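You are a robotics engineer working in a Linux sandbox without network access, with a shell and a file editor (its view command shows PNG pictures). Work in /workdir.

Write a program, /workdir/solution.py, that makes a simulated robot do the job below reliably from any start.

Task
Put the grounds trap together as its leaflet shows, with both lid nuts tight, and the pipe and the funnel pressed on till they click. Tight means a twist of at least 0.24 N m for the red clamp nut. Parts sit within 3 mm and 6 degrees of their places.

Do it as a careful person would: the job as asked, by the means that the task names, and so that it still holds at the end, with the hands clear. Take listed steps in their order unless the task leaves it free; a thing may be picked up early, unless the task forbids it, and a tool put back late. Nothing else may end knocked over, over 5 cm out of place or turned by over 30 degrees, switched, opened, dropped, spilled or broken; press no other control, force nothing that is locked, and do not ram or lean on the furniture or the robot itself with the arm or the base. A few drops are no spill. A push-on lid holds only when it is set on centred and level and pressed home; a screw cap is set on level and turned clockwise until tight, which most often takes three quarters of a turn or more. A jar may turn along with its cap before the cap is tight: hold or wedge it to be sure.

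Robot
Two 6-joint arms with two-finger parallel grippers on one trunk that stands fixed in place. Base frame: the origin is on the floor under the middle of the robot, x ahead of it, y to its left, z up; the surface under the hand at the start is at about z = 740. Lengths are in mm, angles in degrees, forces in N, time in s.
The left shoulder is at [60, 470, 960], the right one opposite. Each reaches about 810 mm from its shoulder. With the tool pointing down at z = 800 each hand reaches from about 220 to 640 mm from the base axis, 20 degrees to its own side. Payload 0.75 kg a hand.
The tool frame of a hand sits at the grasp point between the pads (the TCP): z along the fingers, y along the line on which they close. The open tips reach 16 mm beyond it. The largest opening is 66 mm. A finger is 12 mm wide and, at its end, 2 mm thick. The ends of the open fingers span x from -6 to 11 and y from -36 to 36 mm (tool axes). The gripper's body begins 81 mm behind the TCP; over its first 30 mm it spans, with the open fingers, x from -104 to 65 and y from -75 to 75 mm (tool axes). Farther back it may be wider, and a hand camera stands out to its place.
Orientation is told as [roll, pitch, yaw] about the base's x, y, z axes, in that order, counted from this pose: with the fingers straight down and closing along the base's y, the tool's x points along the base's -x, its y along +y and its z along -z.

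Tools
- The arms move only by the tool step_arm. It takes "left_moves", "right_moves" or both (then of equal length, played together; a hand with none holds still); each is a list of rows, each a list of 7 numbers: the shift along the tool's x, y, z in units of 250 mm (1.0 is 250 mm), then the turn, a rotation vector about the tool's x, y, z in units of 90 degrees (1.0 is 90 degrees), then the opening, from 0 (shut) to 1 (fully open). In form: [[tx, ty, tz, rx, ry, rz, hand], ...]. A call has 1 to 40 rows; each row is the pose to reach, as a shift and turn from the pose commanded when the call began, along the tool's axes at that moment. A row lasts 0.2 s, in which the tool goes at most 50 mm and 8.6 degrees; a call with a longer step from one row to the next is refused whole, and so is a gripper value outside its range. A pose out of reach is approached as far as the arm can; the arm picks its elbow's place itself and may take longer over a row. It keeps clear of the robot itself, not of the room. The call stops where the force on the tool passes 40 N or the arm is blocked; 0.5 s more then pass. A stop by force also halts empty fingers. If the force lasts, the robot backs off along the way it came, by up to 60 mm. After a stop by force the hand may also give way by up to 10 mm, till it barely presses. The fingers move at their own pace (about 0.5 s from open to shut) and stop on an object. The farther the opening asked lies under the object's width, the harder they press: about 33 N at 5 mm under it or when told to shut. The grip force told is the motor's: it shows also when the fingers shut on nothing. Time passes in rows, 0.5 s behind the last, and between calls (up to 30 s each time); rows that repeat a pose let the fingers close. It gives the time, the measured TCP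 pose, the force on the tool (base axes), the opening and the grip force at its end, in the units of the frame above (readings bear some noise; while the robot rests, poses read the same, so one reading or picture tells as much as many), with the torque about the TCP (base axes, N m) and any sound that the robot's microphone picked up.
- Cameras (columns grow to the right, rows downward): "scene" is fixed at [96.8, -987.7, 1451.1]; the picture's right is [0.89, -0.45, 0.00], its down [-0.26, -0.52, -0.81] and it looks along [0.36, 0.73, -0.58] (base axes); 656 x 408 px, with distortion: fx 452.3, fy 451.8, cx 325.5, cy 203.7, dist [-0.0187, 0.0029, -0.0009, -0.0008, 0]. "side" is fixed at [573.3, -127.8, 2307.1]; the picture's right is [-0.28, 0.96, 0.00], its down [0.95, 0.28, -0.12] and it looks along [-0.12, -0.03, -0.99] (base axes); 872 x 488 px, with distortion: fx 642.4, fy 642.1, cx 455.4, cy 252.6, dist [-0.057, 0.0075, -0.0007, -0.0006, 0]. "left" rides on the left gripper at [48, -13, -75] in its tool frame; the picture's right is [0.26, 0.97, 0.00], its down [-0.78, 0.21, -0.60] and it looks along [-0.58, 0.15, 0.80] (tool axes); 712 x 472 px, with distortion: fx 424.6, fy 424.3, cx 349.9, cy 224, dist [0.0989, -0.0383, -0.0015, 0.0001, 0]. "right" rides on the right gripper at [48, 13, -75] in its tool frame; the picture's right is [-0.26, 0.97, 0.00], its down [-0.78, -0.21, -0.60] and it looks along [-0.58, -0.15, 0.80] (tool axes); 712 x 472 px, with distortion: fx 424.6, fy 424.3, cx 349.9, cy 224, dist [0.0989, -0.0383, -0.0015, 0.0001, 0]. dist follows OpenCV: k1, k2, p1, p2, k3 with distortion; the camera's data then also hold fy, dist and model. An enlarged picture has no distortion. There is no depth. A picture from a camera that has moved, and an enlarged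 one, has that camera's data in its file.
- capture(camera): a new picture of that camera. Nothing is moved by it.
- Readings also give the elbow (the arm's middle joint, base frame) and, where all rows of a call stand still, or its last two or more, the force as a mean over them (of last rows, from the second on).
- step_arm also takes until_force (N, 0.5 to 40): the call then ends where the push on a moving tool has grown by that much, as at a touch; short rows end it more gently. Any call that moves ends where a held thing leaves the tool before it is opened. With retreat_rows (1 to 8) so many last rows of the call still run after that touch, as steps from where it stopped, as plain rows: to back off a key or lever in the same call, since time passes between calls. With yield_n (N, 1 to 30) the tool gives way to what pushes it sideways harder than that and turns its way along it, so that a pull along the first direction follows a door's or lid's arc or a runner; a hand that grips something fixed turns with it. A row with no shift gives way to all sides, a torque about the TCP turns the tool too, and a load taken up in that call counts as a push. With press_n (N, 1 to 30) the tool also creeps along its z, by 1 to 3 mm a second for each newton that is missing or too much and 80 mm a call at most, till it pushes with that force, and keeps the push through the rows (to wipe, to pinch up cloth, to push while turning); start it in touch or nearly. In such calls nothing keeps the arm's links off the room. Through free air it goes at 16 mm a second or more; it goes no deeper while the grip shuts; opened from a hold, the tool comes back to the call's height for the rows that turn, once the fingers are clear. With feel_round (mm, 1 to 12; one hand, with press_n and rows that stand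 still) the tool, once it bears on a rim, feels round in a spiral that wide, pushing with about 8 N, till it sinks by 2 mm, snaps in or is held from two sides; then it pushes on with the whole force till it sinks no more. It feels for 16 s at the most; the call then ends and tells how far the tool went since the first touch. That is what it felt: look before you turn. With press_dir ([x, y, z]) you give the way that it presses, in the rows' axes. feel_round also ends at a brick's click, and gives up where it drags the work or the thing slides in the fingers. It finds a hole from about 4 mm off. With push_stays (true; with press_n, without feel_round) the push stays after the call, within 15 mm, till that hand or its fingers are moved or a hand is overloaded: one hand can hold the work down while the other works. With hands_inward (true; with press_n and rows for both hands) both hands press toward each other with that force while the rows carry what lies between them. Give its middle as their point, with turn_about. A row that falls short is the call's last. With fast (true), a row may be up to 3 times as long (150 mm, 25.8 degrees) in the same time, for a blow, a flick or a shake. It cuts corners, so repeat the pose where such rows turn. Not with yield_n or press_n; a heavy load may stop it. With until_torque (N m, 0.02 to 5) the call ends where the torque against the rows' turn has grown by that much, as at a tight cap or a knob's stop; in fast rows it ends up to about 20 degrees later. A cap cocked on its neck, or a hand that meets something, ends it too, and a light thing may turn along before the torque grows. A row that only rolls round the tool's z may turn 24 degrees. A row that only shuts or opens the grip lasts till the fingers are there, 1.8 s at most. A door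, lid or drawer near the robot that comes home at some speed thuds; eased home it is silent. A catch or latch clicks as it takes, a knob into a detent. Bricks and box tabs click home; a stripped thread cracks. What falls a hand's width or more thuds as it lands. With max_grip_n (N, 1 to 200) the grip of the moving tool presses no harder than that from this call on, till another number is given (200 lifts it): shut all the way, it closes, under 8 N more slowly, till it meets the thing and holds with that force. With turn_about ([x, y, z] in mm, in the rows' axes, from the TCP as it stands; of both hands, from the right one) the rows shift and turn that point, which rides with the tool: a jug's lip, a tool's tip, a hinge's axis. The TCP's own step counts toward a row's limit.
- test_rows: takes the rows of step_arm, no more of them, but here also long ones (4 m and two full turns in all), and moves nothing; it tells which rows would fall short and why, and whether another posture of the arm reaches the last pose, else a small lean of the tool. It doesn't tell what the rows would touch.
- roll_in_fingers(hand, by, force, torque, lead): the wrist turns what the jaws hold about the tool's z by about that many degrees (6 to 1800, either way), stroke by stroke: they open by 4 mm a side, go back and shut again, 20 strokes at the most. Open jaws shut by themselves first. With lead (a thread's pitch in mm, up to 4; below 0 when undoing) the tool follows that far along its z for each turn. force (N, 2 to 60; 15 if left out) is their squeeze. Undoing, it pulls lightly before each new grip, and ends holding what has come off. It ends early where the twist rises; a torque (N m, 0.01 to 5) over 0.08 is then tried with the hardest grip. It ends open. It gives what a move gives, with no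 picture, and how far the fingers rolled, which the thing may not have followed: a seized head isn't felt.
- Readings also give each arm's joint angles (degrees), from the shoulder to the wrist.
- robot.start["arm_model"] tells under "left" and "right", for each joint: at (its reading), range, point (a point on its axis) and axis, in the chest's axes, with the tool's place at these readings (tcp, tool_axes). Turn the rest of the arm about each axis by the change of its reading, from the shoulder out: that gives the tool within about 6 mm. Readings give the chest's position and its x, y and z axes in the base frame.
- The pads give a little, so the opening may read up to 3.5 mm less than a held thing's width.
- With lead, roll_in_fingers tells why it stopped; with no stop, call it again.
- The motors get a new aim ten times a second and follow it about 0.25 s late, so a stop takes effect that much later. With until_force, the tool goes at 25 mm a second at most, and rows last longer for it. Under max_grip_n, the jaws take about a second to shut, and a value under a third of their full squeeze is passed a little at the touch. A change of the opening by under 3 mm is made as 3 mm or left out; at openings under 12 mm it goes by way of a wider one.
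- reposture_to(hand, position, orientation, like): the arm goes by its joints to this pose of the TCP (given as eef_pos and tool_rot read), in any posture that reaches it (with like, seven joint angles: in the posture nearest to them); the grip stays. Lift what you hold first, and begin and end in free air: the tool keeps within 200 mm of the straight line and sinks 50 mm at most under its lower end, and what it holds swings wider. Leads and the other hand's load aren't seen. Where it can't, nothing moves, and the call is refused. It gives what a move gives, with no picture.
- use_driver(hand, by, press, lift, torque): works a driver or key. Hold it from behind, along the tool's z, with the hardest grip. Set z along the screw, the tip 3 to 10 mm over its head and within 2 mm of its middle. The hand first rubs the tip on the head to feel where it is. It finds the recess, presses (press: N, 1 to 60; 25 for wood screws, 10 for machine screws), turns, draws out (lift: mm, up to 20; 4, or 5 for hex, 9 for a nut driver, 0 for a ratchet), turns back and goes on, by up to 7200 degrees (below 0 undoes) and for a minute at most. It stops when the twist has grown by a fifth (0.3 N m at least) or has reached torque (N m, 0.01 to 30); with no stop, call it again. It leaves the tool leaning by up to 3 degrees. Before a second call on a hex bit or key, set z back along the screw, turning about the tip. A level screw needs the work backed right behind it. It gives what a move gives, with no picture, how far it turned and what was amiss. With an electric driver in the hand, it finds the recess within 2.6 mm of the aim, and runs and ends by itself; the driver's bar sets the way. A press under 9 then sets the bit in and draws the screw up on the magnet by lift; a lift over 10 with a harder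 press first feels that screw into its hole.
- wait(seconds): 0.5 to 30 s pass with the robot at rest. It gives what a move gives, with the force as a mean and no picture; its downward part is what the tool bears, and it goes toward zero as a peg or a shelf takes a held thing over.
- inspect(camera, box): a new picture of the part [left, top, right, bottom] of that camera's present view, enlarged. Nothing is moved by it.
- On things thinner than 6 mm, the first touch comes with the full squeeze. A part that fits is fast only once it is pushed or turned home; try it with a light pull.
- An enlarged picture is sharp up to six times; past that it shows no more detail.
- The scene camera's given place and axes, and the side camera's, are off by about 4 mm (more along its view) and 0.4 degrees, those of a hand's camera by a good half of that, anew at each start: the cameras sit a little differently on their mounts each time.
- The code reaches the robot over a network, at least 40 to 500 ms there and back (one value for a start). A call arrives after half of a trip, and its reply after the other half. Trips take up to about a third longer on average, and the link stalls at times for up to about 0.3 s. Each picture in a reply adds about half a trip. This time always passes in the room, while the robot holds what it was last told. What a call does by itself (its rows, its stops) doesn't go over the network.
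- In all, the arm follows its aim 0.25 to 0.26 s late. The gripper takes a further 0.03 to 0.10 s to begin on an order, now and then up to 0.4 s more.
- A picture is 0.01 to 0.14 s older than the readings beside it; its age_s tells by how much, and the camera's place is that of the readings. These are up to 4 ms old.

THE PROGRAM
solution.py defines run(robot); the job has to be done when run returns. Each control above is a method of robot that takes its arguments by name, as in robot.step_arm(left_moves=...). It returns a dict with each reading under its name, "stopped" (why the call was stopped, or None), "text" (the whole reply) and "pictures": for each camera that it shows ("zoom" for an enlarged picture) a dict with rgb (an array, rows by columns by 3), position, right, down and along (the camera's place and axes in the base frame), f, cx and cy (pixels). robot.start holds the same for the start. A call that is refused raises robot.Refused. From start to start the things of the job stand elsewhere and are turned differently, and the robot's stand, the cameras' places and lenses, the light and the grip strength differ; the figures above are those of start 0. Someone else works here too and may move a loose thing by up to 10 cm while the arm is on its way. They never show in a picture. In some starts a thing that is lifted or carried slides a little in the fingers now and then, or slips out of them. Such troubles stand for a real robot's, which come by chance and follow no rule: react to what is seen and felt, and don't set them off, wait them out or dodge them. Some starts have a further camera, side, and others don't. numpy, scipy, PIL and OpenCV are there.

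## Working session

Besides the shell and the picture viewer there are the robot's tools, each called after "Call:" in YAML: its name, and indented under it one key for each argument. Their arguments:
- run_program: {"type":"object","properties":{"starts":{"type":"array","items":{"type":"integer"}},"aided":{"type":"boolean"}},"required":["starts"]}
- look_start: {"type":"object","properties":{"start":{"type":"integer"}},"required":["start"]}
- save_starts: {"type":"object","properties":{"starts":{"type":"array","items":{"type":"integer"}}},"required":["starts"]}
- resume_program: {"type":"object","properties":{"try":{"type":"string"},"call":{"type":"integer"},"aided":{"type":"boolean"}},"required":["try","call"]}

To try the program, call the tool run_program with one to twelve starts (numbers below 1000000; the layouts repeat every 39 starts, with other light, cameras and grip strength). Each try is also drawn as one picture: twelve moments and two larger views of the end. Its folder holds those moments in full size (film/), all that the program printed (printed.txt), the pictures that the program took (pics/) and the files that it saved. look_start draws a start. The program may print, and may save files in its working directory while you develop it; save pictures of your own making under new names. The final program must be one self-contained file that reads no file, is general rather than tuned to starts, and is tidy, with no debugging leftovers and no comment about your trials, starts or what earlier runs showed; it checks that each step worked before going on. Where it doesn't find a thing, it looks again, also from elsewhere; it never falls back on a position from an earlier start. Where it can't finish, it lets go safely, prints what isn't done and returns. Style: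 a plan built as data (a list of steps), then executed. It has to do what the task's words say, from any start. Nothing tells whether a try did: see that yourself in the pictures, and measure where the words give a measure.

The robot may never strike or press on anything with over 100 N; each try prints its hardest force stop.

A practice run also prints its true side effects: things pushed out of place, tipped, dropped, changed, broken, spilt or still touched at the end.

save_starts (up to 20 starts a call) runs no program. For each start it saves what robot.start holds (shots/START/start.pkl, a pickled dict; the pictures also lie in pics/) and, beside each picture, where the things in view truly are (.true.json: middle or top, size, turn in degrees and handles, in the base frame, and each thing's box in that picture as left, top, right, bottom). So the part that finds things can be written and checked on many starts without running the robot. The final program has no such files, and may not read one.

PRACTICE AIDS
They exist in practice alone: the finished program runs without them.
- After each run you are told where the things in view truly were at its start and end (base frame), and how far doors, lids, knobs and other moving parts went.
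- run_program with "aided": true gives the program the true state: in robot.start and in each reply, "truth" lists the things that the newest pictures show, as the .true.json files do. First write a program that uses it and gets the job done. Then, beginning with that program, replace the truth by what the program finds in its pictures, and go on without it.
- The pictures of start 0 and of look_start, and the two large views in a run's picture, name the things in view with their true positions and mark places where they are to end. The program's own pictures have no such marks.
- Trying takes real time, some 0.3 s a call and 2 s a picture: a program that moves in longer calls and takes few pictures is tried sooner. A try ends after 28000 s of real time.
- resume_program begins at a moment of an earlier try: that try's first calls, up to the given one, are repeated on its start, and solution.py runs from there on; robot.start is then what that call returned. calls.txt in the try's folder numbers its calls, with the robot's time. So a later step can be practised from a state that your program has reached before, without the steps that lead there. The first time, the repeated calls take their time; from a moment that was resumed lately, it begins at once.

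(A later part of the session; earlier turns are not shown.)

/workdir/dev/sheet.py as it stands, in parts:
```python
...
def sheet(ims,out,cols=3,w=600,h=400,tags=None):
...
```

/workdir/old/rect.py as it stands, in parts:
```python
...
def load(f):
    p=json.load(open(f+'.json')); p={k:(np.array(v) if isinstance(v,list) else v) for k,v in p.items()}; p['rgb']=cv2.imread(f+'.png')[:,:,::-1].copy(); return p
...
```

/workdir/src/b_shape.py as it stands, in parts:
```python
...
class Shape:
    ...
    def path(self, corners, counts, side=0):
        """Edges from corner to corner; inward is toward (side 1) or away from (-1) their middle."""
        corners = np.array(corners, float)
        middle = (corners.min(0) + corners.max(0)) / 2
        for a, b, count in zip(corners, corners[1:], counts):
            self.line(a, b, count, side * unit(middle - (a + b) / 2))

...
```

```bash
cd /workdir && cat dev/head.py dev/hook.py dev/lib.py dev/lk.py dev/lg.py dev/mk.sh dev/sheet.py dev/truth.py; cat /tmp/e3.py; echo ------; cat /tmp/e5.py
```

```text
import sys as _sys, types as _types
__name__ = 'sol'
_m = _sys.modules['sol'] = _types.ModuleType('sol')
def _get(n, _g=globals()):
    if n in _g: return _g[n]
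    raise AttributeError(n)
_m.__getattr__ = _get


# ---------------- dev hooks (never part of the final program) ----------------
import pickle as _pk, time as _tm, os as _os, traceback as _tb
np.set_printoptions(precision=1, suppress=True, linewidth=220)


class Spy:
    def __init__(s, robot, calls=0):
        s._r, s.start, s.Refused, s.calls, s.log, s.truth, s.pics = robot, robot.start, robot.Refused, calls, [], {}, 0
        s.note(robot.start)

    def note(s, reply):
        for t in reply.get('truth') or []:
            s.truth[t['name']] = t

    def __getattr__(s, name):
        if name.startswith('_'):

        def call(**kw):
            reply = getattr(s._r, name)(**kw)
            s.calls += 1
            s.pics += name in ('capture', 'inspect')
            s.note(reply)
            s.log.append((s.calls, name, kw, {k: v for k, v in reply.items() if k != 'pictures'}))
            return reply
        return call

    def __getstate__(s):
        return {'calls': s.calls, 'truth': s.truth, 'pics': s.pics}

    def __setstate__(s, d):
        s.__dict__.update(d)


_learn, _fric = Friction.learn, []
def _learn_spy(self, loads, way, error):
    _fric.append((id(self), loads, way, error, self.offset(loads, way)))
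    _learn(self, loads, way, error)
Friction.learn = _learn_spy

_observe, CELL = Beliefs.observe, [None]
def _overlay(view, bodies, screens):
    im = view.rgb[:, :, ::-1].copy()
    cs, _ = cv2.findContours(1 - view.free, cv2.RETR_LIST, cv2.CHAIN_APPROX_NONE)
    cv2.drawContours(im, cs, -1, (255, 0, 255), 1)
    for b in bodies:
        t = Trace(view, b, screens)
        if len(t.points):
            t.search(1.2)
            for p, n, q in zip(t.pixels, t.normals, t.odds(0.25)[1].max(1)):
                d = np.array([-n[1], n[0]]) * 2
                cv2.line(im, tuple(np.rint((p - d) * 16).astype(int)), tuple(np.rint((p + d) * 16).astype(int)), (0, 200, 0) if q > 0.3 else (0, 0, 255), 1, cv2.LINE_AA, 4)
    return im


def _observe_spy(self, views, bodies, screens):
    cell = CELL[0]
    n = cell.robot.calls
    _os.makedirs('look', exist_ok=True)
    slim = []
    for v in views:
        c = object.__new__(View); c.__dict__.update({k: x for k, x in v.__dict__.items() if k not in ('tones', '_slopes')}); slim.append(c)
    _pk.dump((cell, slim, bodies, screens), open(f'look/{n:03d}.pkl', 'wb'))
    before = [b.locate()[0] for b in bodies]
    seen = {(v, b): Trace(v, b, screens).seen for v in views for b in bodies}
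    t0 = _tm.process_time()
    m = _observe(self, views, bodies, screens)
    text = []
    for b, T in zip(bodies, before):
        g = gap(T, b.T)
        text.append('%s %s d%.1f/%.1f' % (b.name[:6], ','.join('%.2f(%d)' % (m.get((v, b), 0), seen[v, b]) for v in views), norm(g[0]), norm(g[1])))
    dbg('look %.1fs' % (_tm.process_time() - t0), ' | '.join(text))
    cv2.imwrite(f'look/{n:03d}.jpg', np.hstack([cv2.resize(_overlay(v, bodies, screens), (712, 472)) for v in views]), [1, 92])
    return m
Beliefs.observe = _observe_spy


def dbg(*a):
    with open('dbg.txt', 'a') as f:
        print('[%d]' % CELL[0].robot.calls, *a, file=f)


def checkpoint(cell, tag):
    _pk.dump(cell, open(f'cp_{cell.robot.calls:03d}.pkl', 'wb'))
    dbg('== checkpoint', tag, 't=%.0f' % max(a.reply['time'] for a in cell.arms.values()), 'pics', cell.robot.pics)


def restore(robot, path):
    cell = _pk.load(open(path, 'rb'))
    old = cell.robot
    spy = Spy(robot, old.calls); spy.truth, spy.pics = old.truth, old.pics
    cell.robot = spy
    for a in cell.arms.values():
        a.robot = spy
    CELL[0] = cell
    for a in cell.arms.values():
        d = np.array(robot.start[a.name + '_eef_pos']) - a.reply[a.name + '_eef_pos'], robot.start[a.name + '_opening'] - a.opening
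        dbg('restored', a.name, *d)
        assert norm(d[0]) < 8 and abs(d[1]) < 3, 'replay diverged'
        a.read(robot.start)
    return cell


def finish_log():
    _pk.dump((CELL[0].robot.log, _fric), open('log.pkl', 'wb'))


def from_truth(cell, truth):
    names = {'grounds trap tank': 'tank', 'strainer basket': 'basket', 'trap lid': 'lid', 'white standpipe': 'standpipe', 'blue inlet funnel': 'funnel',
             'white baffle': 'white baffle', 'orange baffle': 'orange baffle', 'red clamp nut': 'first nut'}
    for t in truth:
        n = names.get(t['name'])
        if not n:
            continue
        if n == 'first nut' and cell.parts[n].known:
            n = 'second nut'
        p, (x, y, z) = cell.parts[n], t['centre']
        if n == 'standpipe' and t['tilt'] > 45:
            p.rest(flat(x, y, TABLE + 19.5, t['yaw'] + 90) @ pose(-35 * X, rot(Y * 90)), 4, 4)
        elif 'baffle' in n:
            p.put(flat(x, y, TABLE + RACK_FLOOR, t['yaw']), [4, 4, 1, 2, 2, 2], pivot=p.middle); p.known = True
            if n[0] == 'w':
                cell.bench = flat(x, y, TABLE, t['yaw'] + 90)
                cell.fixtures.append(fixture(cell.beliefs, flat(x, y, TABLE, t['yaw'] + 90), ((-62, 62), (-25, 81), (0, 32)), ((130, 400), (-760, -220), (0, 200))))
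        else:
            p.rest(flat(x, y, TABLE, t['yaw']), 4, 1.5)
import glob,pickle,json,sys,time
_name=__name__
for _f in ['/workdir/dev/head.py']+sorted(glob.glob('/workdir/src/*.py')):
    exec(compile(open(_f).read(),_f,'exec'),globals())
_src=open('/workdir/dev/hook.py').read(); exec(_src[_src.index('class Spy'):_src.index('_learn, _fric')]+_src[_src.index('def from_truth'):],globals())
sys.path.insert(0,'/workdir/dev')
from sheet import sheet
from truth import things
np.set_printoptions(precision=2,suppress=True,linewidth=190)
def loadpic(f):
    p=json.load(open(f+'.json')); p={k:(np.array(v) if isinstance(v,list) else v) for k,v in p.items()}; p['rgb']=cv2.imread(f+'.png')[:,:,::-1].copy(); return p
def overlay(view,bodies,s=1,crop=None,mask=True,screens=()):
    im=view.rgb[:,:,::-1].copy()
    if mask:
        cs,_=cv2.findContours(1-view.free,cv2.RETR_LIST,cv2.CHAIN_APPROX_NONE); cv2.drawContours(im,cs,-1,(255,0,255),1)
    x0,y0=0,0
    if crop: x0,y0,x1,y1=crop; im=im[y0:y1,x0:x1]
    im=cv2.resize(im,None,fx=s,fy=s,interpolation=cv2.INTER_CUBIC)
    for b in bodies:
        t=Trace(view,b,[*bodies,*screens])
        if len(t.points)<1: continue
        t.search(1.2); m=t.odds(0.25)[1].max(1)
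        for p,n,q in zip(t.pixels,t.normals,m):
            c=((p-(x0,y0)+.5)*s-.5); d=np.array([-n[1],n[0]])*2
            cv2.line(im,tuple(np.rint((c-d)*16).astype(int)),tuple(np.rint((c+d)*16).astype(int)),(0,200,0) if q>0.3 else (0,0,255),1,cv2.LINE_AA,4)
    return im

def loadlook(run,n):
    cell,views,bodies,screens=pickle.load(open(glob.glob(f'/workdir/runs/{run}*/look/{n:03d}.pkl')[0],'rb'))
    out=[]
    for v in views:
        w=View(dict(rgb=v.rgb,f=v.f[0],fy=v.f[1],cx=v.middle[0],cy=v.middle[1],dist=v.dist),v.locate); w.free=v.free; out.append(w)
    return cell,out,bodies,screens
import sys,glob,cv2,numpy as np
# lk.py RUN n1 n2 ... : sheet of look overlays
run=sys.argv[1]; ims=[]
for n in sys.argv[2:]:
    im=cv2.imread(glob.glob(f'/workdir/runs/{run}*/look/{int(n):03d}.jpg')[0])
    for k in range(im.shape[1]//712):
        c=im[:,712*k:712*k+712].copy(); cv2.putText(c,n,(5,20),0,0.7,(0,255,255),2); ims.append(c)
cols=2 if len(ims)>1 else 1
if len(ims)>4: cols=3; ims=[cv2.resize(i,(534,354),interpolation=cv2.INTER_AREA) for i in ims]
while len(ims)%cols: ims.append(ims[0]*0)
cv2.imwrite('/workdir/v/a.png',np.vstack([np.hstack(ims[i:i+cols]) for i in range(0,len(ims),cols)]))
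import sys,glob,pickle,numpy as np
np.set_printoptions(precision=1,suppress=True,linewidth=200)
log,_=pickle.load(open(glob.glob(f'/workdir/runs/{sys.argv[1]}*/log.pkl')[0],'rb')); a,b=int(sys.argv[2]),int(sys.argv[3])
for n,name,kw,r in log:
    if a<=n<=b:
        h='left' if 'left_moves' in kw or kw.get('hand')=='left' else 'right'
        if 'left_eef_pos' not in r: print(n,name,kw); continue
        rows=kw.get(h+'_moves',[]); o={k:v for k,v in kw.items() if 'moves' not in k and k not in('like','hand','position','orientation')}
        print(n,name[:7],h[0],len(rows),o or '','t',r['time'],r[h+'_eef_pos'],r[h+'_tool_rot'],'F',r[h+'_force'],'op',r[h+'_opening'],r[h+'_grasp_force'],[l[:150] for l in r['text'].split('\n') if not l.startswith(('left_','right_','chest','time','stops so','left joints','right joints'))] or '')
#!/bin/bash
# usage: mk.sh            -> final solution.py
#        mk.sh extra.py.. -> dev build with hooks
cd /workdir
if [ $# -eq 0 ]; then cat src/*.py > solution.py; else cat dev/head.py src/*.py dev/hook.py "$@" > solution.py; fi
python3 -c "import ast;ast.parse(open('solution.py').read())"
import sys,pickle,cv2,numpy as np
def sheet(ims,out,cols=3,w=600,h=400,tags=None):
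    o=[]
    for i,im in enumerate(ims):
        s=min(w/im.shape[1],h/im.shape[0]); im=cv2.resize(im,None,fx=s,fy=s,interpolation=cv2.INTER_AREA if s<1 else cv2.INTER_CUBIC)[:h,:w]
        c=np.zeros((h,w,3),np.uint8); c[:im.shape[0],:im.shape[1]]=im
        if tags: cv2.putText(c,str(tags[i]),(5,18),0,0.6,(0,255,255),2)
        o.append(c)
    while len(o)%cols: o.append(o[0]*0)
    cv2.imwrite(out,np.vstack([np.hstack(o[i:i+cols]) for i in range(0,len(o),cols)]))
if __name__=='__main__':
    S=pickle.load(open(sys.argv[1],'rb')); idx=[int(x) for x in sys.argv[4:]] or range(len(S))
    cols=int(sys.argv[2]); w=int(sys.argv[3])
    sheet([S[i][2]['rgb'][:,:,::-1] for i in idx],'/workdir/v/a.png',cols,w,w*2//3,[f'{i} {S[i][0]}' for i in idx])
import pickle,json,numpy as np
def things(s):
    th={}
    for c in ['scene','side','left','right']:
        try: t=json.load(open(f'/workdir/shots/{s}/pics/000_{c}.true.json'))
        except Exception: continue
        for x in t['things']:
            th[(x['name'],tuple(x['centre']))]=x
    out={}
    short={'grounds trap tank':'tank','white baffle':'white','orange baffle':'orange','strainer basket':'basket','trap lid':'lid','white standpipe':'pipe','red clamp nut':'nut','blue inlet funnel':'funnel'}
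    for (n,c),x in th.items():
        k=short.get(n,n)
        if k=='nut': k='nut0' if 'nut0' not in out else 'nut1'
        out[k]=x
    return out

def press(cell,arm,part):
    T=arm.tool()
    for k in range(1,14):
        s=arm.follow(arm.joints_for([shifted(T,-Z*1.5*k)])[0],free=False); state('press %d'%k,cell,arm,part)
        if s or arm.force[2]>32 or 'click' in arm.reply['text']: break

def calib(cell):
    tank=cell.tank
    for arm in cell.arms.values(): cell.park(arm)
    for c in cell.cameras: cell.look([c],[tank],tank.corners())
    for arm in cell.arms.values():
        opts=cell.vantages(arm,apply(tank.T,tank.middle),(280,360),(45,60,75)); chosen=[]
        opts=[q for q in opts if abs(q[3])<60]
        for k in range(3):
            d=[min([norm((q-c)*[2,2,2,1,1,.5]) for c in chosen+[arm.parked]]) for q in opts]; q=opts[int(np.argmax(d))]; chosen.append(q)
            cell.travel(arm,q)
            cell.look([arm.name],[tank])
        cell.park(arm)
    checkpoint(cell,'calibrated')

def tr(cell,n):
    cell.robot.capture(camera='scene'); t=cell.robot.truth
    for k in t:
        if n in k: dbg('truth',k,t[k]['centre'],t[k]['yaw'],t[k]['tilt'],t[k]['foot_top_z'],'tank',t['grounds trap tank']['centre'],t['grounds trap tank']['yaw'])
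def txt(arm):
    return [l for l in arm.reply['text'].split('\n') if not l.startswith(('left_','right_','chest','time','stops so','left joints','right joints'))]
def over(cell,arm,part,watch):
    tank=cell.tank
    poses=tank.T@part.seat@part.turns@inv(part.value)
    turn=part.turns[tool_costs(cell,arm,part,poses,part.entry+12,cell.solids()).argmin()]
    def at(h):
        tank.refresh(); return tank.T@pose(Z*h)@part.seat@turn@inv(part.value)
    cell.travel(arm,arm.joints_for(at(max(part.entry+25,RIM+20-part.seat[2,3])))[0])
    arm.move(at(part.entry+10))
    cams=[arm.name]
    if watch:
        cell.watch(arm.other,part,[arm.joints_for(at(0))[0]]); cams.append(arm.other.name)
    cell.beliefs.loosen(part,[1.5,0.1,1.5,.2,2,.2]); part.refresh()
    for k in range(2):
        v0=part.value
        cell.look(cams,[tank,part],np.vstack([part.corners(),apply(tank.T@part.seat,corners_of(part.low,part.high))]) if watch else None)
        dbg('inhand change',np.r_[gap(v0,part.value)],'doubt',cell.beliefs.doubt(part,tank,part.T[:3,3]).round(2).tolist())
        feet=apply(part.value,[(0,0,0)] if len(part.turns)>2 else corners_of(part.low,part.high)[::2])
        arm.move(at(part.entry+4),tolerance=0.6,points=feet); part.refresh()
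        dbg('aligned',np.r_[gap(at(part.entry+4),arm.tool())])
    return at
def state(tag,cell,arm,part):
    part.refresh(); cell.tank.refresh(); rel=inv(cell.tank.T@part.seat)@part.T
    dbg(tag,'rel',rel[:3,3],'tilt %.1f yaw %.1f'%(tilt_of(rel),yaw_of(rel)),'F',arm.force,'open',arm.opening,txt(arm))
def slide(cell,name):
    part=cell.parts[name]; arm=fetch(cell,part); checkpoint(cell,'holding '+name); at=over(cell,arm,part,True)
    state('hover',cell,arm,part)
    for h,step in ((part.entry-14,1.5),(6,5),(-2,1.5)):
        t=arm.feel(at(h),step,10); state('feel %d'%h,cell,arm,part)
        if t and h>0: break
    let_go(cell,arm,cell.tank); cell.look([arm.name],[cell.tank,part]); state('after',cell,arm,part); tr(cell,name); checkpoint(cell,'done '+name)
def run(robot):
    cell=CELL[0]=Cell(Spy(robot)); from_truth(cell,robot.start['truth']); tank=cell.tank
    try:
        calib(cell)
        part=cell.parts['standpipe']; arm=fetch(cell,part); at=over(cell,arm,part,True)
        state('hover',cell,arm,part)
        arm.feel(at(0),1.5,8); state('feel',cell,arm,part)
        press(cell,arm,part)
        let_go(cell,arm,tank); cell.look([arm.name],[tank,part]); state('after',cell,arm,part); tr(cell,'pipe'); checkpoint(cell,'pipe')
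        for n in ('white baffle','orange baffle','basket'): slide(cell,n)
    finally: finish_log()
------

def press(cell,arm,part):
    T=arm.tool()
    for k in range(1,14):
        s=arm.follow(arm.joints_for([shifted(T,-Z*1.5*k)])[0],free=False); state('press %d'%k,cell,arm,part)
        if s or arm.force[2]>32 or 'click' in arm.reply['text']: break

def calib(cell):
    tank=cell.tank
    for arm in cell.arms.values(): cell.park(arm)
    for c in cell.cameras: cell.look([c],[tank],tank.corners())
    for arm in cell.arms.values():
        opts=cell.vantages(arm,apply(tank.T,tank.middle),(280,360),(45,60,75)); chosen=[]
        opts=[q for q in opts if abs(q[3])<60]
        for k in range(3):
            d=[min([norm((q-c)*[2,2,2,1,1,.5]) for c in chosen+[arm.parked]]) for q in opts]; q=opts[int(np.argmax(d))]; chosen.append(q)
            cell.travel(arm,q)
            cell.look([arm.name],[tank])
        cell.park(arm)
    checkpoint(cell,'calibrated')

def tr(cell,n):
    cell.robot.capture(camera='scene'); t=cell.robot.truth
    for k in t:
        if n in k: dbg('truth',k,t[k]['centre'],t[k]['yaw'],t[k]['tilt'],t[k]['foot_top_z'],'tank',t['grounds trap tank']['centre'],t['grounds trap tank']['yaw'])
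def txt(arm):
    return [l for l in arm.reply['text'].split('\n') if not l.startswith(('left_','right_','chest','time','stops so','left joints','right joints'))]
def over(cell,arm,part,watch):
    tank=cell.tank
    poses=tank.T@part.seat@part.turns@inv(part.value)
    turn=part.turns[tool_costs(cell,arm,part,poses,part.entry+12,cell.solids()).argmin()]
    def at(h):
        tank.refresh(); return tank.T@pose(Z*h)@part.seat@turn@inv(part.value)
    cell.travel(arm,arm.joints_for(at(max(part.entry+25,RIM+20-part.seat[2,3])))[0])
    arm.move(at(part.entry+10))
    cams=[arm.name]
    if watch:
        cell.watch(arm.other,part,[arm.joints_for(at(0))[0]]); cams.append(arm.other.name)
    cell.beliefs.loosen(part,[1.5,0.1,1.5,.2,2,.2]); part.refresh()
    for k in range(2):
        v0=part.value
        cell.look(cams,[tank,part],np.vstack([part.corners(),apply(tank.T@part.seat,corners_of(part.low,part.high))]) if watch else None)
        dbg('inhand change',np.r_[gap(v0,part.value)],'doubt',cell.beliefs.doubt(part,tank,part.T[:3,3]).round(2).tolist())
        feet=apply(part.value,[(0,0,0)] if len(part.turns)>2 else corners_of(part.low,part.high)[::2])
        arm.move(at(part.entry+4),tolerance=0.6,points=feet); part.refresh()
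        dbg('aligned',np.r_[gap(at(part.entry+4),arm.tool())])
    return at
def state(tag,cell,arm,part):
    part.refresh(); cell.tank.refresh(); rel=inv(cell.tank.T@part.seat)@part.T
    dbg(tag,'rel',rel[:3,3],'tilt %.1f yaw %.1f'%(tilt_of(rel),yaw_of(rel)),'F',arm.force,'open',arm.opening,txt(arm))
def slide(cell,name):
    part=cell.parts[name]; arm=fetch(cell,part); checkpoint(cell,'holding '+name); at=over(cell,arm,part,True)
    state('hover',cell,arm,part)
    for h,step in ((part.entry-14,1.5),(6,5),(-2,1.5))[2*(name=='lid'):]:
        t=arm.feel(at(h),step,10); state('feel %d'%h,cell,arm,part)
        if t and h>0: break
    let_go(cell,arm,cell.tank); cell.look([arm.name],[cell.tank,part]); state('after',cell,arm,part); tr(cell,name); checkpoint(cell,'done '+name)

def run(robot):
    cell=restore(robot,'/workdir/runs/018_start2/cp_169.pkl'); tank=cell.tank
    try:
        part=cell.parts['standpipe']; arm=cell.arms['left']; part.refresh()
        T=tank.T@pose((SPIGOT_X,0,44+56),DOWN)
        cell.travel(arm,arm.joints_for(shifted(T,Z*75))[0]); arm.grip(55); arm.move(shifted(T,Z*35),tolerance=1.5); arm.move(T,8,1); arm.grip(0)
        def st(tag): dbg(tag,np.r_[gap(T,arm.tool())],'F',arm.force,txt(arm))
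        st('gripped')
        for n in (12,20,30):
            arm.stay(12,press_n=n); st('press_n %d'%n)
        arm.ease(); st('eased'); tr(cell,'pipe')
        arm.feel(shifted(arm.tool(),Z*6),1,6); st('pull'); arm.ease(); tr(cell,'pipe')
        arm.grip(55); arm.follow(arm.path_to(backed(arm.tool(),75),8),free=False); arm.resync()
        cell.parts['basket'].rest(flat(378,478,TABLE,-92),3,2)
        slide(cell,'basket')
        slide(cell,'lid')
    finally: finish_log()
```

View /workdir/start0/pics/000_scene.png

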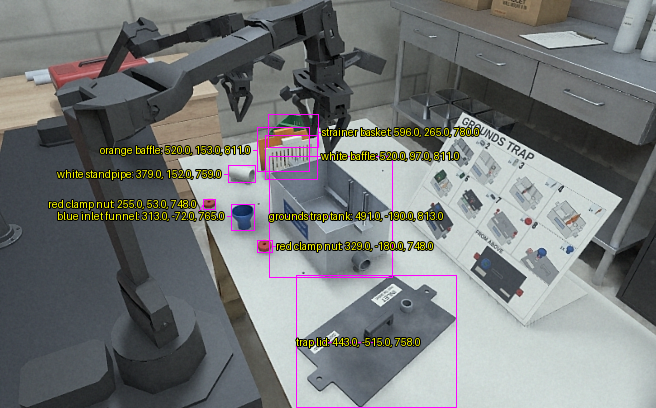

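```bash
cd /workdir && ls runs; ls v; ls runs/019_start2 runs/001* ; cat shots/2/pics/000_scene.true.json | head -80
```

```text
003_start0
004_start0
005_start0
006_start0
007_start0
008_start0
008_start1
008_start2
008_start3
008_start4
008_start5
009_start0
009_start22
009_start9
010_start0
011_start2
012_start2
013_start2
014_start2
015_start2
016_start2
017_start2
018_start2
019_start2
a.png
m1.png
runs/019_start2:
calls.txt
dbg.txt
film
film.png
log.pkl
look
pics
printed.txt
solution.py
{"time_s": 0.0, "things": [{"name": "grounds trap tank", "centre": [438.0, 85.0, 813.0], "size": [342.0, 170.0, 146.0], "yaw": 95.0, "tilt": 0, "foot_top_z": [740.0, 886.0], "box": [217, 142, 358, 276]}, {"name": "white baffle", "centre": [470.0, 297.0, 811.0], "size": [13.0, 162.0, 119.0], "yaw": -90.0, "tilt": 2, "foot_top_z": [752.0, 871.0], "box": [213, 133, 266, 195]}, {"name": "orange baffle", "centre": [470.0, 354.0, 811.0], "size": [13.0, 162.0, 119.0], "yaw": -90.0, "tilt": 2, "foot_top_z": [752.0, 871.0], "box": [197, 125, 254, 186]}, {"name": "strainer basket", "centre": [321.0, 461.0, 780.0], "size": [104.0, 154.0, 80.0], "yaw": -92.0, "tilt": 0, "foot_top_z": [740.0, 820.0], "box": [108, 136, 194, 205]}, {"name": "trap lid", "centre": [398.0, -271.0, 758.0], "size": [342.0, 172.0, 36.0], "yaw": 9.0, "tilt": 0, "foot_top_z": [740.0, 776.0], "box": [336, 261, 493, 406]}, {"name": "white standpipe", "centre": [254.0, 65.0, 759.0], "size": [39.0, 39.0, 70.0], "yaw": 101.0, "tilt": 90, "foot_top_z": [740.0, 779.0], "box": [216, 250, 255, 286]}, {"name": "red clamp nut", "centre": [237.0, -54.0, 748.0], "size": [34.0, 34.0, 16.0], "yaw": -29.0, "tilt": 0, "foot_top_z": [740.0, 756.0], "box": [261, 299, 280, 316]}, {"name": "red clamp nut", "centre": [294.0, 168.0, 748.0], "size":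 [34.0, 34.0, 16.0], "yaw": -50.0, "tilt": 0, "foot_top_z": [740.0, 756.0], "box": [212, 232, 229, 245]}, {"name": "blue inlet funnel", "centre": [264.0, 274.0, 765.0], "size": [56.0, 56.0, 50.0], "yaw": 59.0, "tilt": 0, "foot_top_z": [740.0, 790.0], "box": [163, 202, 190, 232]}]}ls: cannot access 'runs/001*': No such file or directory
```

```bash
cd /workdir && for r in runs/003_start0 runs/004_start0 runs/005_start0 runs/006_start0 runs/007_start0; do echo $r; ls $r/pics | grep png | tr '\n' ' '; echo; done; cat runs/019_start2/dbg.txt | tail -30; cat runs/019_start2/printed.txt | tail -30
```

```text
runs/003_start0
000_left.png 000_right.png 000_scene.png 000_side.png 001_zoom.png 002_zoom.png 003_zoom.png 004_zoom.png 005_zoom.png 006_zoom.png 007_zoom.png 008_zoom.png 009_zoom.png 
runs/004_start0
000_left.png 000_right.png 000_scene.png 000_side.png 
runs/005_start0
000_left.png 000_right.png 000_scene.png 000_side.png 004_right.png 006_right.png 009_right.png 011_right.png 014_right.png 018_right.png 023_right.png 027_right.png 029_right.png 032_right.png 036_right.png 037_zoom.png 038_zoom.png 042_left.png 044_left.png 047_left.png 049_left.png 050_zoom.png 053_left.png 054_zoom.png 056_left.png 
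runs/006_start0
000_left.png 000_right.png 000_scene.png 000_side.png 004_left.png 005_zoom.png 010_left.png 011_zoom.png 014_left.png 015_zoom.png 019_right.png 021_right.png 034_scene.png 040_scene.png 
runs/007_start0
000_left.png 000_right.png 000_scene.png 000_side.png 004_left.png 005_zoom.png 009_right.png 010_zoom.png 
[169] restored left [0.3 0.  0.2] 0.0
[169] restored right [ 0.1 -0.2  0.4] 0.0
[174] gripped [-0.6  0.2 -1.  -0.   0.1  0.1] F [ 0.  -0.1 -0.7] []
[175] press_n 12 [ 0.8 -0.1 -1.6 -0.5 -0.4  0.3] F [-3.2  2.5 10.2] []
[176] press_n 20 [ 1.  -0.  -1.9 -0.6 -0.6  0.3] F [-6.8  6.7 20. ] []
[177] press_n 30 [  2.   -9.3 -27.3  -1.9  -1.8   0.1] F [-7.9  1.3 21.1] []
[178] eased [  2.   -9.5 -27.5  -1.9  -1.8   0.1] F [-13.    5.   10.7] []
[179] truth white standpipe [430.0, 184.0, 819.0] 171.0 180 [784.0, 854.0] tank [439.0, 85.0, 813.0] 95.0
[180] pull [  1.8  -9.7 -27.4  -2.   -1.6   0. ] F [-3.6 -1.6 -0.1] []
[182] truth white standpipe [430.0, 184.0, 819.0] 170.0 180 [784.0, 854.0] tank [439.0, 85.0, 813.0] 95.0
[189] look 0.0s basket 0.00(0) d0.0/0.0
Traceback (most recent call last):
  File "solution.py", line 1756, in run
    slide(cell,'basket')
    ~~~~~^^^^^^^^^^^^^^^
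  File "solution.py", line 1735, in slide
    part=cell.parts[name]; arm=fetch(cell,part); checkpoint(cell,'holding '+name); at=over(cell,arm,part,True)
                               ~~~~~^^^^^^^^^^^
  File "solution.py", line 1533, in fetch
    return take(cell, part, goal)
  File "solution.py", line 1457, in take
    raise Trouble(f'the {part.name} is not where it was')
sol.Trouble: the basket is not where it was
```

```bash
cd /workdir && python3 -c "
import sys; sys.path.insert(0,'dev')
from sheet import sheet
import cv2,glob
fs=sorted(glob.glob('runs/003_start0/pics/*zoom.png'))+['runs/005_start0/pics/037_zoom.png','runs/005_start0/pics/038_zoom.png','runs/005_start0/pics/036_right.png']
sheet([cv2.imread(f) for f in fs],'v/a.png',4,400,266,[f[5:8]+f[-13:-4] for f in fs])"
```

```text
(no output)
```

View /workdir/v/a.png

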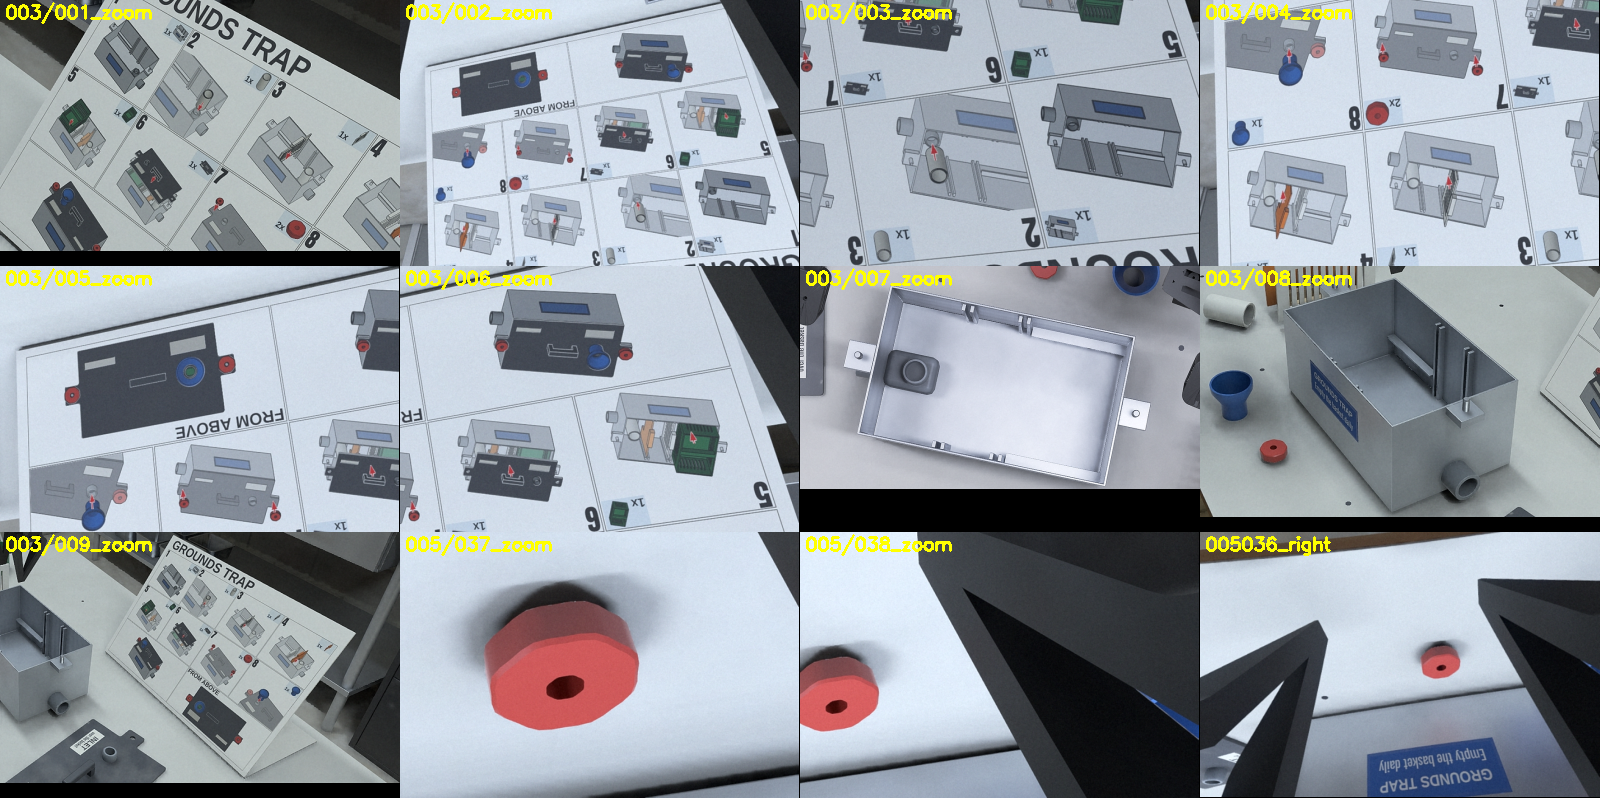

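View /workdir/runs/019_start2/film.png

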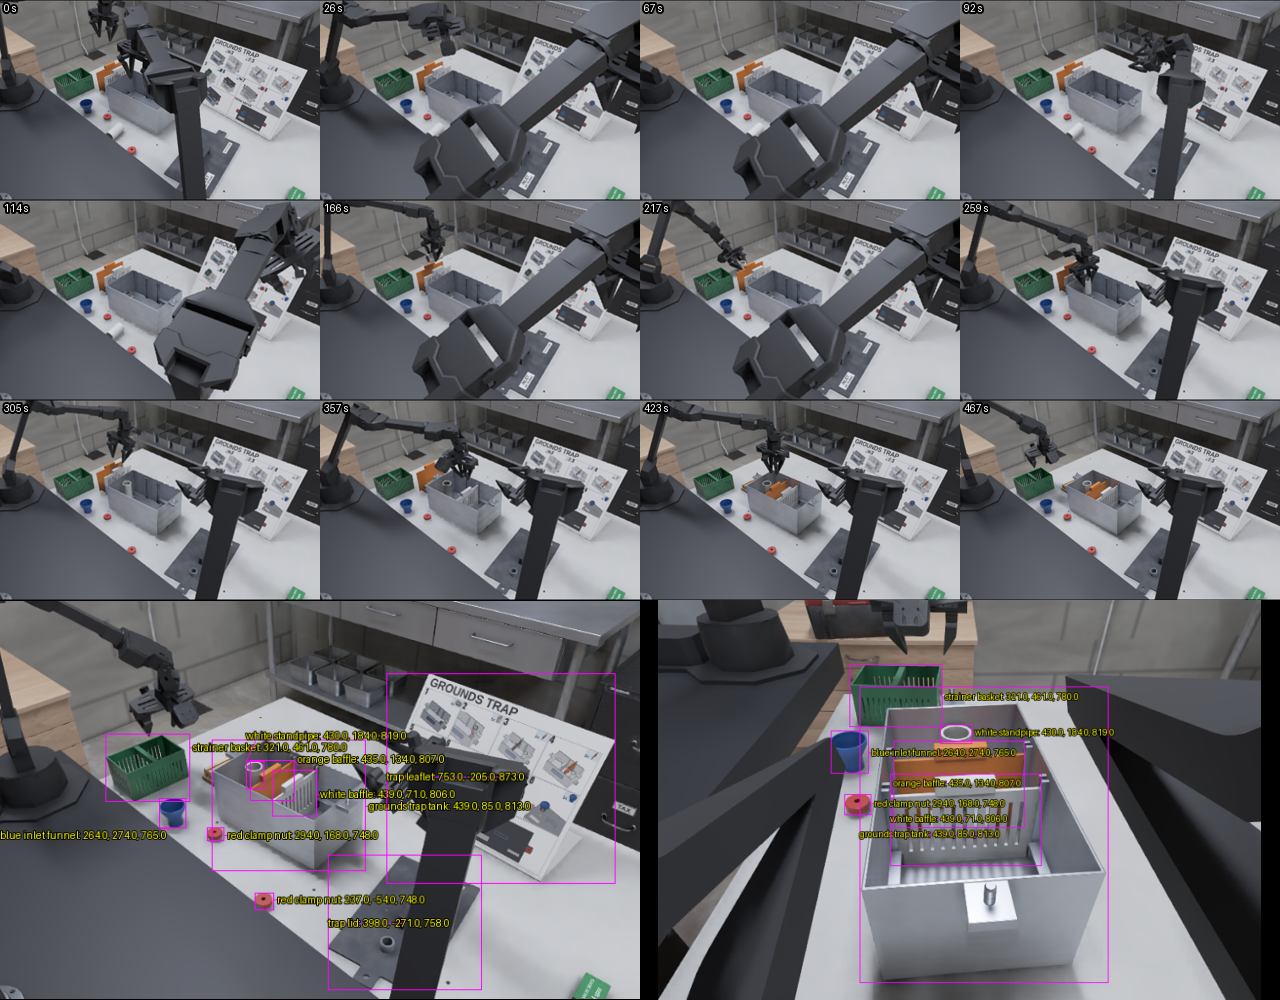

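```bash
cd /workdir && cat runs/018_start2/dbg.txt | sed -n 1,200p | cut -c1-220 | grep -n -i -E "press|feel|hover|truth|after" | head -50; ls runs/019_start2/film; python3 dev/lg.py 019 174 180
```

```text
30:[84] hover rel [ 0.4  0.2 27.3] tilt 0.2 yaw -0.2 F [ 1.7 -1.4 -0.3] open 36.8 []
31:[85] feel rel [-0.1 -0.1  6.3] tilt 0.3 yaw -0.1 F [0.2 1.  3.3] open 36.8 ["stopped in row 19 (left hand): the force on the tool changed by as much as was asked; the commanded pose now lies on the row's line, as far alo
32:[86] press 1 rel [-0.1 -0.1  6.2] tilt 0.3 yaw -0.0 F [ 1.  -0.4 -0.2] open 36.8 []
33:[87] press 2 rel [ 0.1 -0.2  6.2] tilt 0.3 yaw -0.2 F [ 0.  -1.   2.1] open 36.8 []
34:[88] press 3 rel [-0.  -0.2  6.3] tilt 0.3 yaw -0.3 F [ 1.4 -0.3  2.5] open 36.8 []
35:[89] press 4 rel [-0.5 -0.7  6.2] tilt 0.4 yaw -0.4 F [0.4 1.1 8.2] open 36.8 []
36:[90] press 5 rel [-0.7 -1.   6. ] tilt 0.6 yaw -0.4 F [-0.1  0.7  8.5] open 36.8 []
37:[91] press 6 rel [-0.9 -1.1  6.1] tilt 0.7 yaw -0.3 F [-1.5  1.  10.4] open 36.8 []
38:[92] press 7 rel [-0.9 -1.4  6. ] tilt 0.9 yaw -0.2 F [-1.4 -0.2 12.8] open 36.8 []
39:[93] press 8 rel [-0.8 -1.6  5.9] tilt 0.9 yaw -0.2 F [-2.   2.5 11.4] open 36.8 []
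40:[94] press 9 rel [-1.  -1.6  5.8] tilt 1.0 yaw -0.1 F [-3.4  4.8 15.1] open 36.8 []
41:[95] press 10 rel [-1.1 -1.7  5.7] tilt 1.1 yaw -0.0 F [-5.3  4.8 17.8] open 36.8 []
42:[96] press 11 rel [-1.3 -1.9  5.7] tilt 1.2 yaw -0.1 F [-7.8  5.5 19.3] open 36.8 []
43:[97] press 12 rel [-1.3 -1.9  5.6] tilt 1.3 yaw -0.1 F [-7.4  6.2 20.5] open 36.8 []
44:[98] press 13 rel [-1.3 -1.8  5.6] tilt 1.3 yaw -0.0 F [-8.9  6.5 22.4] open 36.8 []
46:[103] after rel [-0.4 -1.   5.9] tilt 0.2 yaw -0.1 F [ 0.5  0.2 -0.5] open 54.8 []
47:[104] truth white standpipe [430.0, 184.0, 819.0] 172.0 180 [784.0, 854.0] tank [438.0, 85.0, 813.0] 95.0
60:[127] hover rel [  0.5   0.1 129.1] tilt 0.1 yaw 0.0 F [-0.5  1.2 -0.6] open 12.2 []
61:[128] feel 110 rel [ -0.4  -0.3 110.1] tilt 0.1 yaw 0.1 F [ 0.3 -0.2  0.1] open 12.2 []
62:[129] feel 6 rel [ 0.6 -0.9  7.2] tilt 0.2 yaw 0.0 F [-1.4 -0.7  1.3] open 12.2 []
63:[130] feel -2 rel [ 0.6 -1.   2.4] tilt 0.3 yaw 0.0 F [-1.1  0.1  5.3] open 12.2 ["stopped in row 7 (left hand): the force on the tool changed by as much as was asked; the commanded pose now lies on the row's line, as fa
65:[135] after rel [-2.5  0.5  5.6] tilt 1.9 yaw -0.6 F [-0.6  0.9 -0.3] open 29.0 []
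66:[136] truth white baffle [439.0, 71.0, 806.0] 95.0 0 [747.0, 866.0] tank [438.0, 85.0, 813.0] 95.0
79:[160] hover rel [ -0.2  -0.  127.6] tilt 0.0 yaw -179.9 F [ 2.2 -1.7  0.3] open 12.2 []
80:[161] feel 110 rel [  0.2  -0.3 109.2] tilt 0.0 yaw 179.9 F [ 1.3 -1.5  2.1] open 12.2 []
81:[162] feel 6 rel [ 0.1 -0.4  5.8] tilt 0.1 yaw 180.0 F [ 0.7 -0.1  1.4] open 12.2 []
82:[163] feel -2 rel [-0.2 -1.   2.1] tilt 0.3 yaw -180.0 F [-1.4  1.8  3.7] open 12.2 ["stopped in row 8 (left hand): the force on the tool changed by as much as was asked; the commanded pose now lies on the row's line, as
84:[168] after rel [ 3.3 -0.6  2.1] tilt 1.4 yaw 178.9 F [ 0.6 -1.5  0.3] open 29.2 []
85:[169] truth orange baffle [435.0, 134.0, 807.0] -85.0 0 [747.0, 866.0] tank [438.0, 85.0, 813.0] 95.0
00_0s.png
01_26s.png
02_67s.png
03_92s.png
04_114s.png
05_166s.png
06_217s.png
07_259s.png
08_305s.png
09_357s.png
10_423s.png
11_467s.png
174 step_ar l 2  t 434.3 [428.9, 184.0, 840.5] [-0.3, -0.2, 91.3] F [0.0, -0.1, -0.7] op 36.8 28.8 
175 step_ar l 12 {'press_n': 12} t 437.4 [430.3, 183.6, 839.8] [-0.8, 0.2, 91.5] F [-3.2, 2.5, 10.2] op 36.8 29.0 
176 step_ar l 12 {'press_n': 20} t 440.5 [430.6, 183.7, 839.6] [-1.0, 0.4, 91.5] F [-6.8, 6.7, 20.0] op 36.8 28.9 
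177 step_ar l 12 {'press_n': 30} t 444.0 [431.4, 174.6, 814.3] [-2.1, 1.7, 91.2] F [-7.9, 1.3, 21.1] op 34.9 28.2 
178 step_ar l 1  t 444.8 [431.4, 174.4, 814.2] [-2.1, 1.7, 91.2] F [-13.0, 5.0, 10.7] op 34.9 27.9 
179 capture {'camera': 'scene'}
180 step_ar l 9 {'until_force': 6} t 447.7 [431.2, 174.3, 814.3] [-1.9, 1.8, 91.1] F [-3.6, -1.6, -0.1] op 34.9 27.7 
```

```bash
cd /workdir && python3 -c "
import cv2,numpy as np
a=cv2.imread('runs/003_start0/pics/003_zoom.png')[::-1,::-1]; b=cv2.imread('runs/003_start0/pics/004_zoom.png')[::-1,::-1]
print(a.shape)
cv2.imwrite('v/a.png',np.vstack([cv2.resize(a[80:330,:],None,fx=2,fy=2,interpolation=cv2.INTER_CUBIC),cv2.resize(b[20:250,:],None,fx=2,fy=2,interpolation=cv2.INTER_CUBIC)]))"; python3 - <<'E'
import pickle
log,_=pickle.load(open('/workdir/runs/018_start2/log.pkl','rb'))
for n,name,kw,r in log:
    if n==85: print(r['text']); print(r.keys())
E
```

```text
(475, 712, 3)
time: 274.9
left_eef_pos: [429.7, 184.1, 840.0]
left_tool_rot: [-0.6, 0.0, 91.2]
left_force: [0.2, 1.0, 3.3]
left_torque: [0.07, 0.12, 0.02]
left_opening: 36.8
left_grasp_force: 29.0
left_joint angles: [37.9, 30.7, 0.0, 88.8, -0.4, 59.9, 129.2]
left_elbow: [221.0, 344.8, 1187.0]
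right_eef_pos: [430.8, -139.1, 1021.1]
right_tool_rot: [82.4, 74.4, -7.8]
right_force: [0.0, 0.3, 0.1]
right_torque: [-0.01, -0.01, -0.04]
right_opening: 65.9
right_grasp_force: 0.0
right_joint angles: [19.6, 20.6, 0.0, 109.2, 101.5, 73.4, 33.4]
right_elbow: [212.1, -416.0, 1220.0]
left joints allow a turn about the tool's z of: [300.0, -40.0]
chest position: [-0.2, -0.1, 959.8]
chest axes: [[1.0, 0.0, 0.0001], [0.0, 1.0, 0.0], [-0.0001, 0.0, 1.0]]
stopped in row 19 (left hand): the force on the tool changed by as much as was asked; the commanded pose now lies on the row's line, as far along as the tool got
dict_keys(['stopped', 'text', 'time', 'left_eef_pos', 'left_tool_rot', 'left_force', 'left_torque', 'left_opening', 'left_grasp_force', 'left_joint angles', 'left_elbow', 'right_eef_pos', 'right_tool_rot', 'right_force', 'right_torque', 'right_opening', 'right_grasp_force', 'right_joint angles', 'right_elbow', "left joints allow a turn about the tool's z of", 'chest position', 'chest axes', 'stopped in row 19 (left hand)', 'truth'])
```

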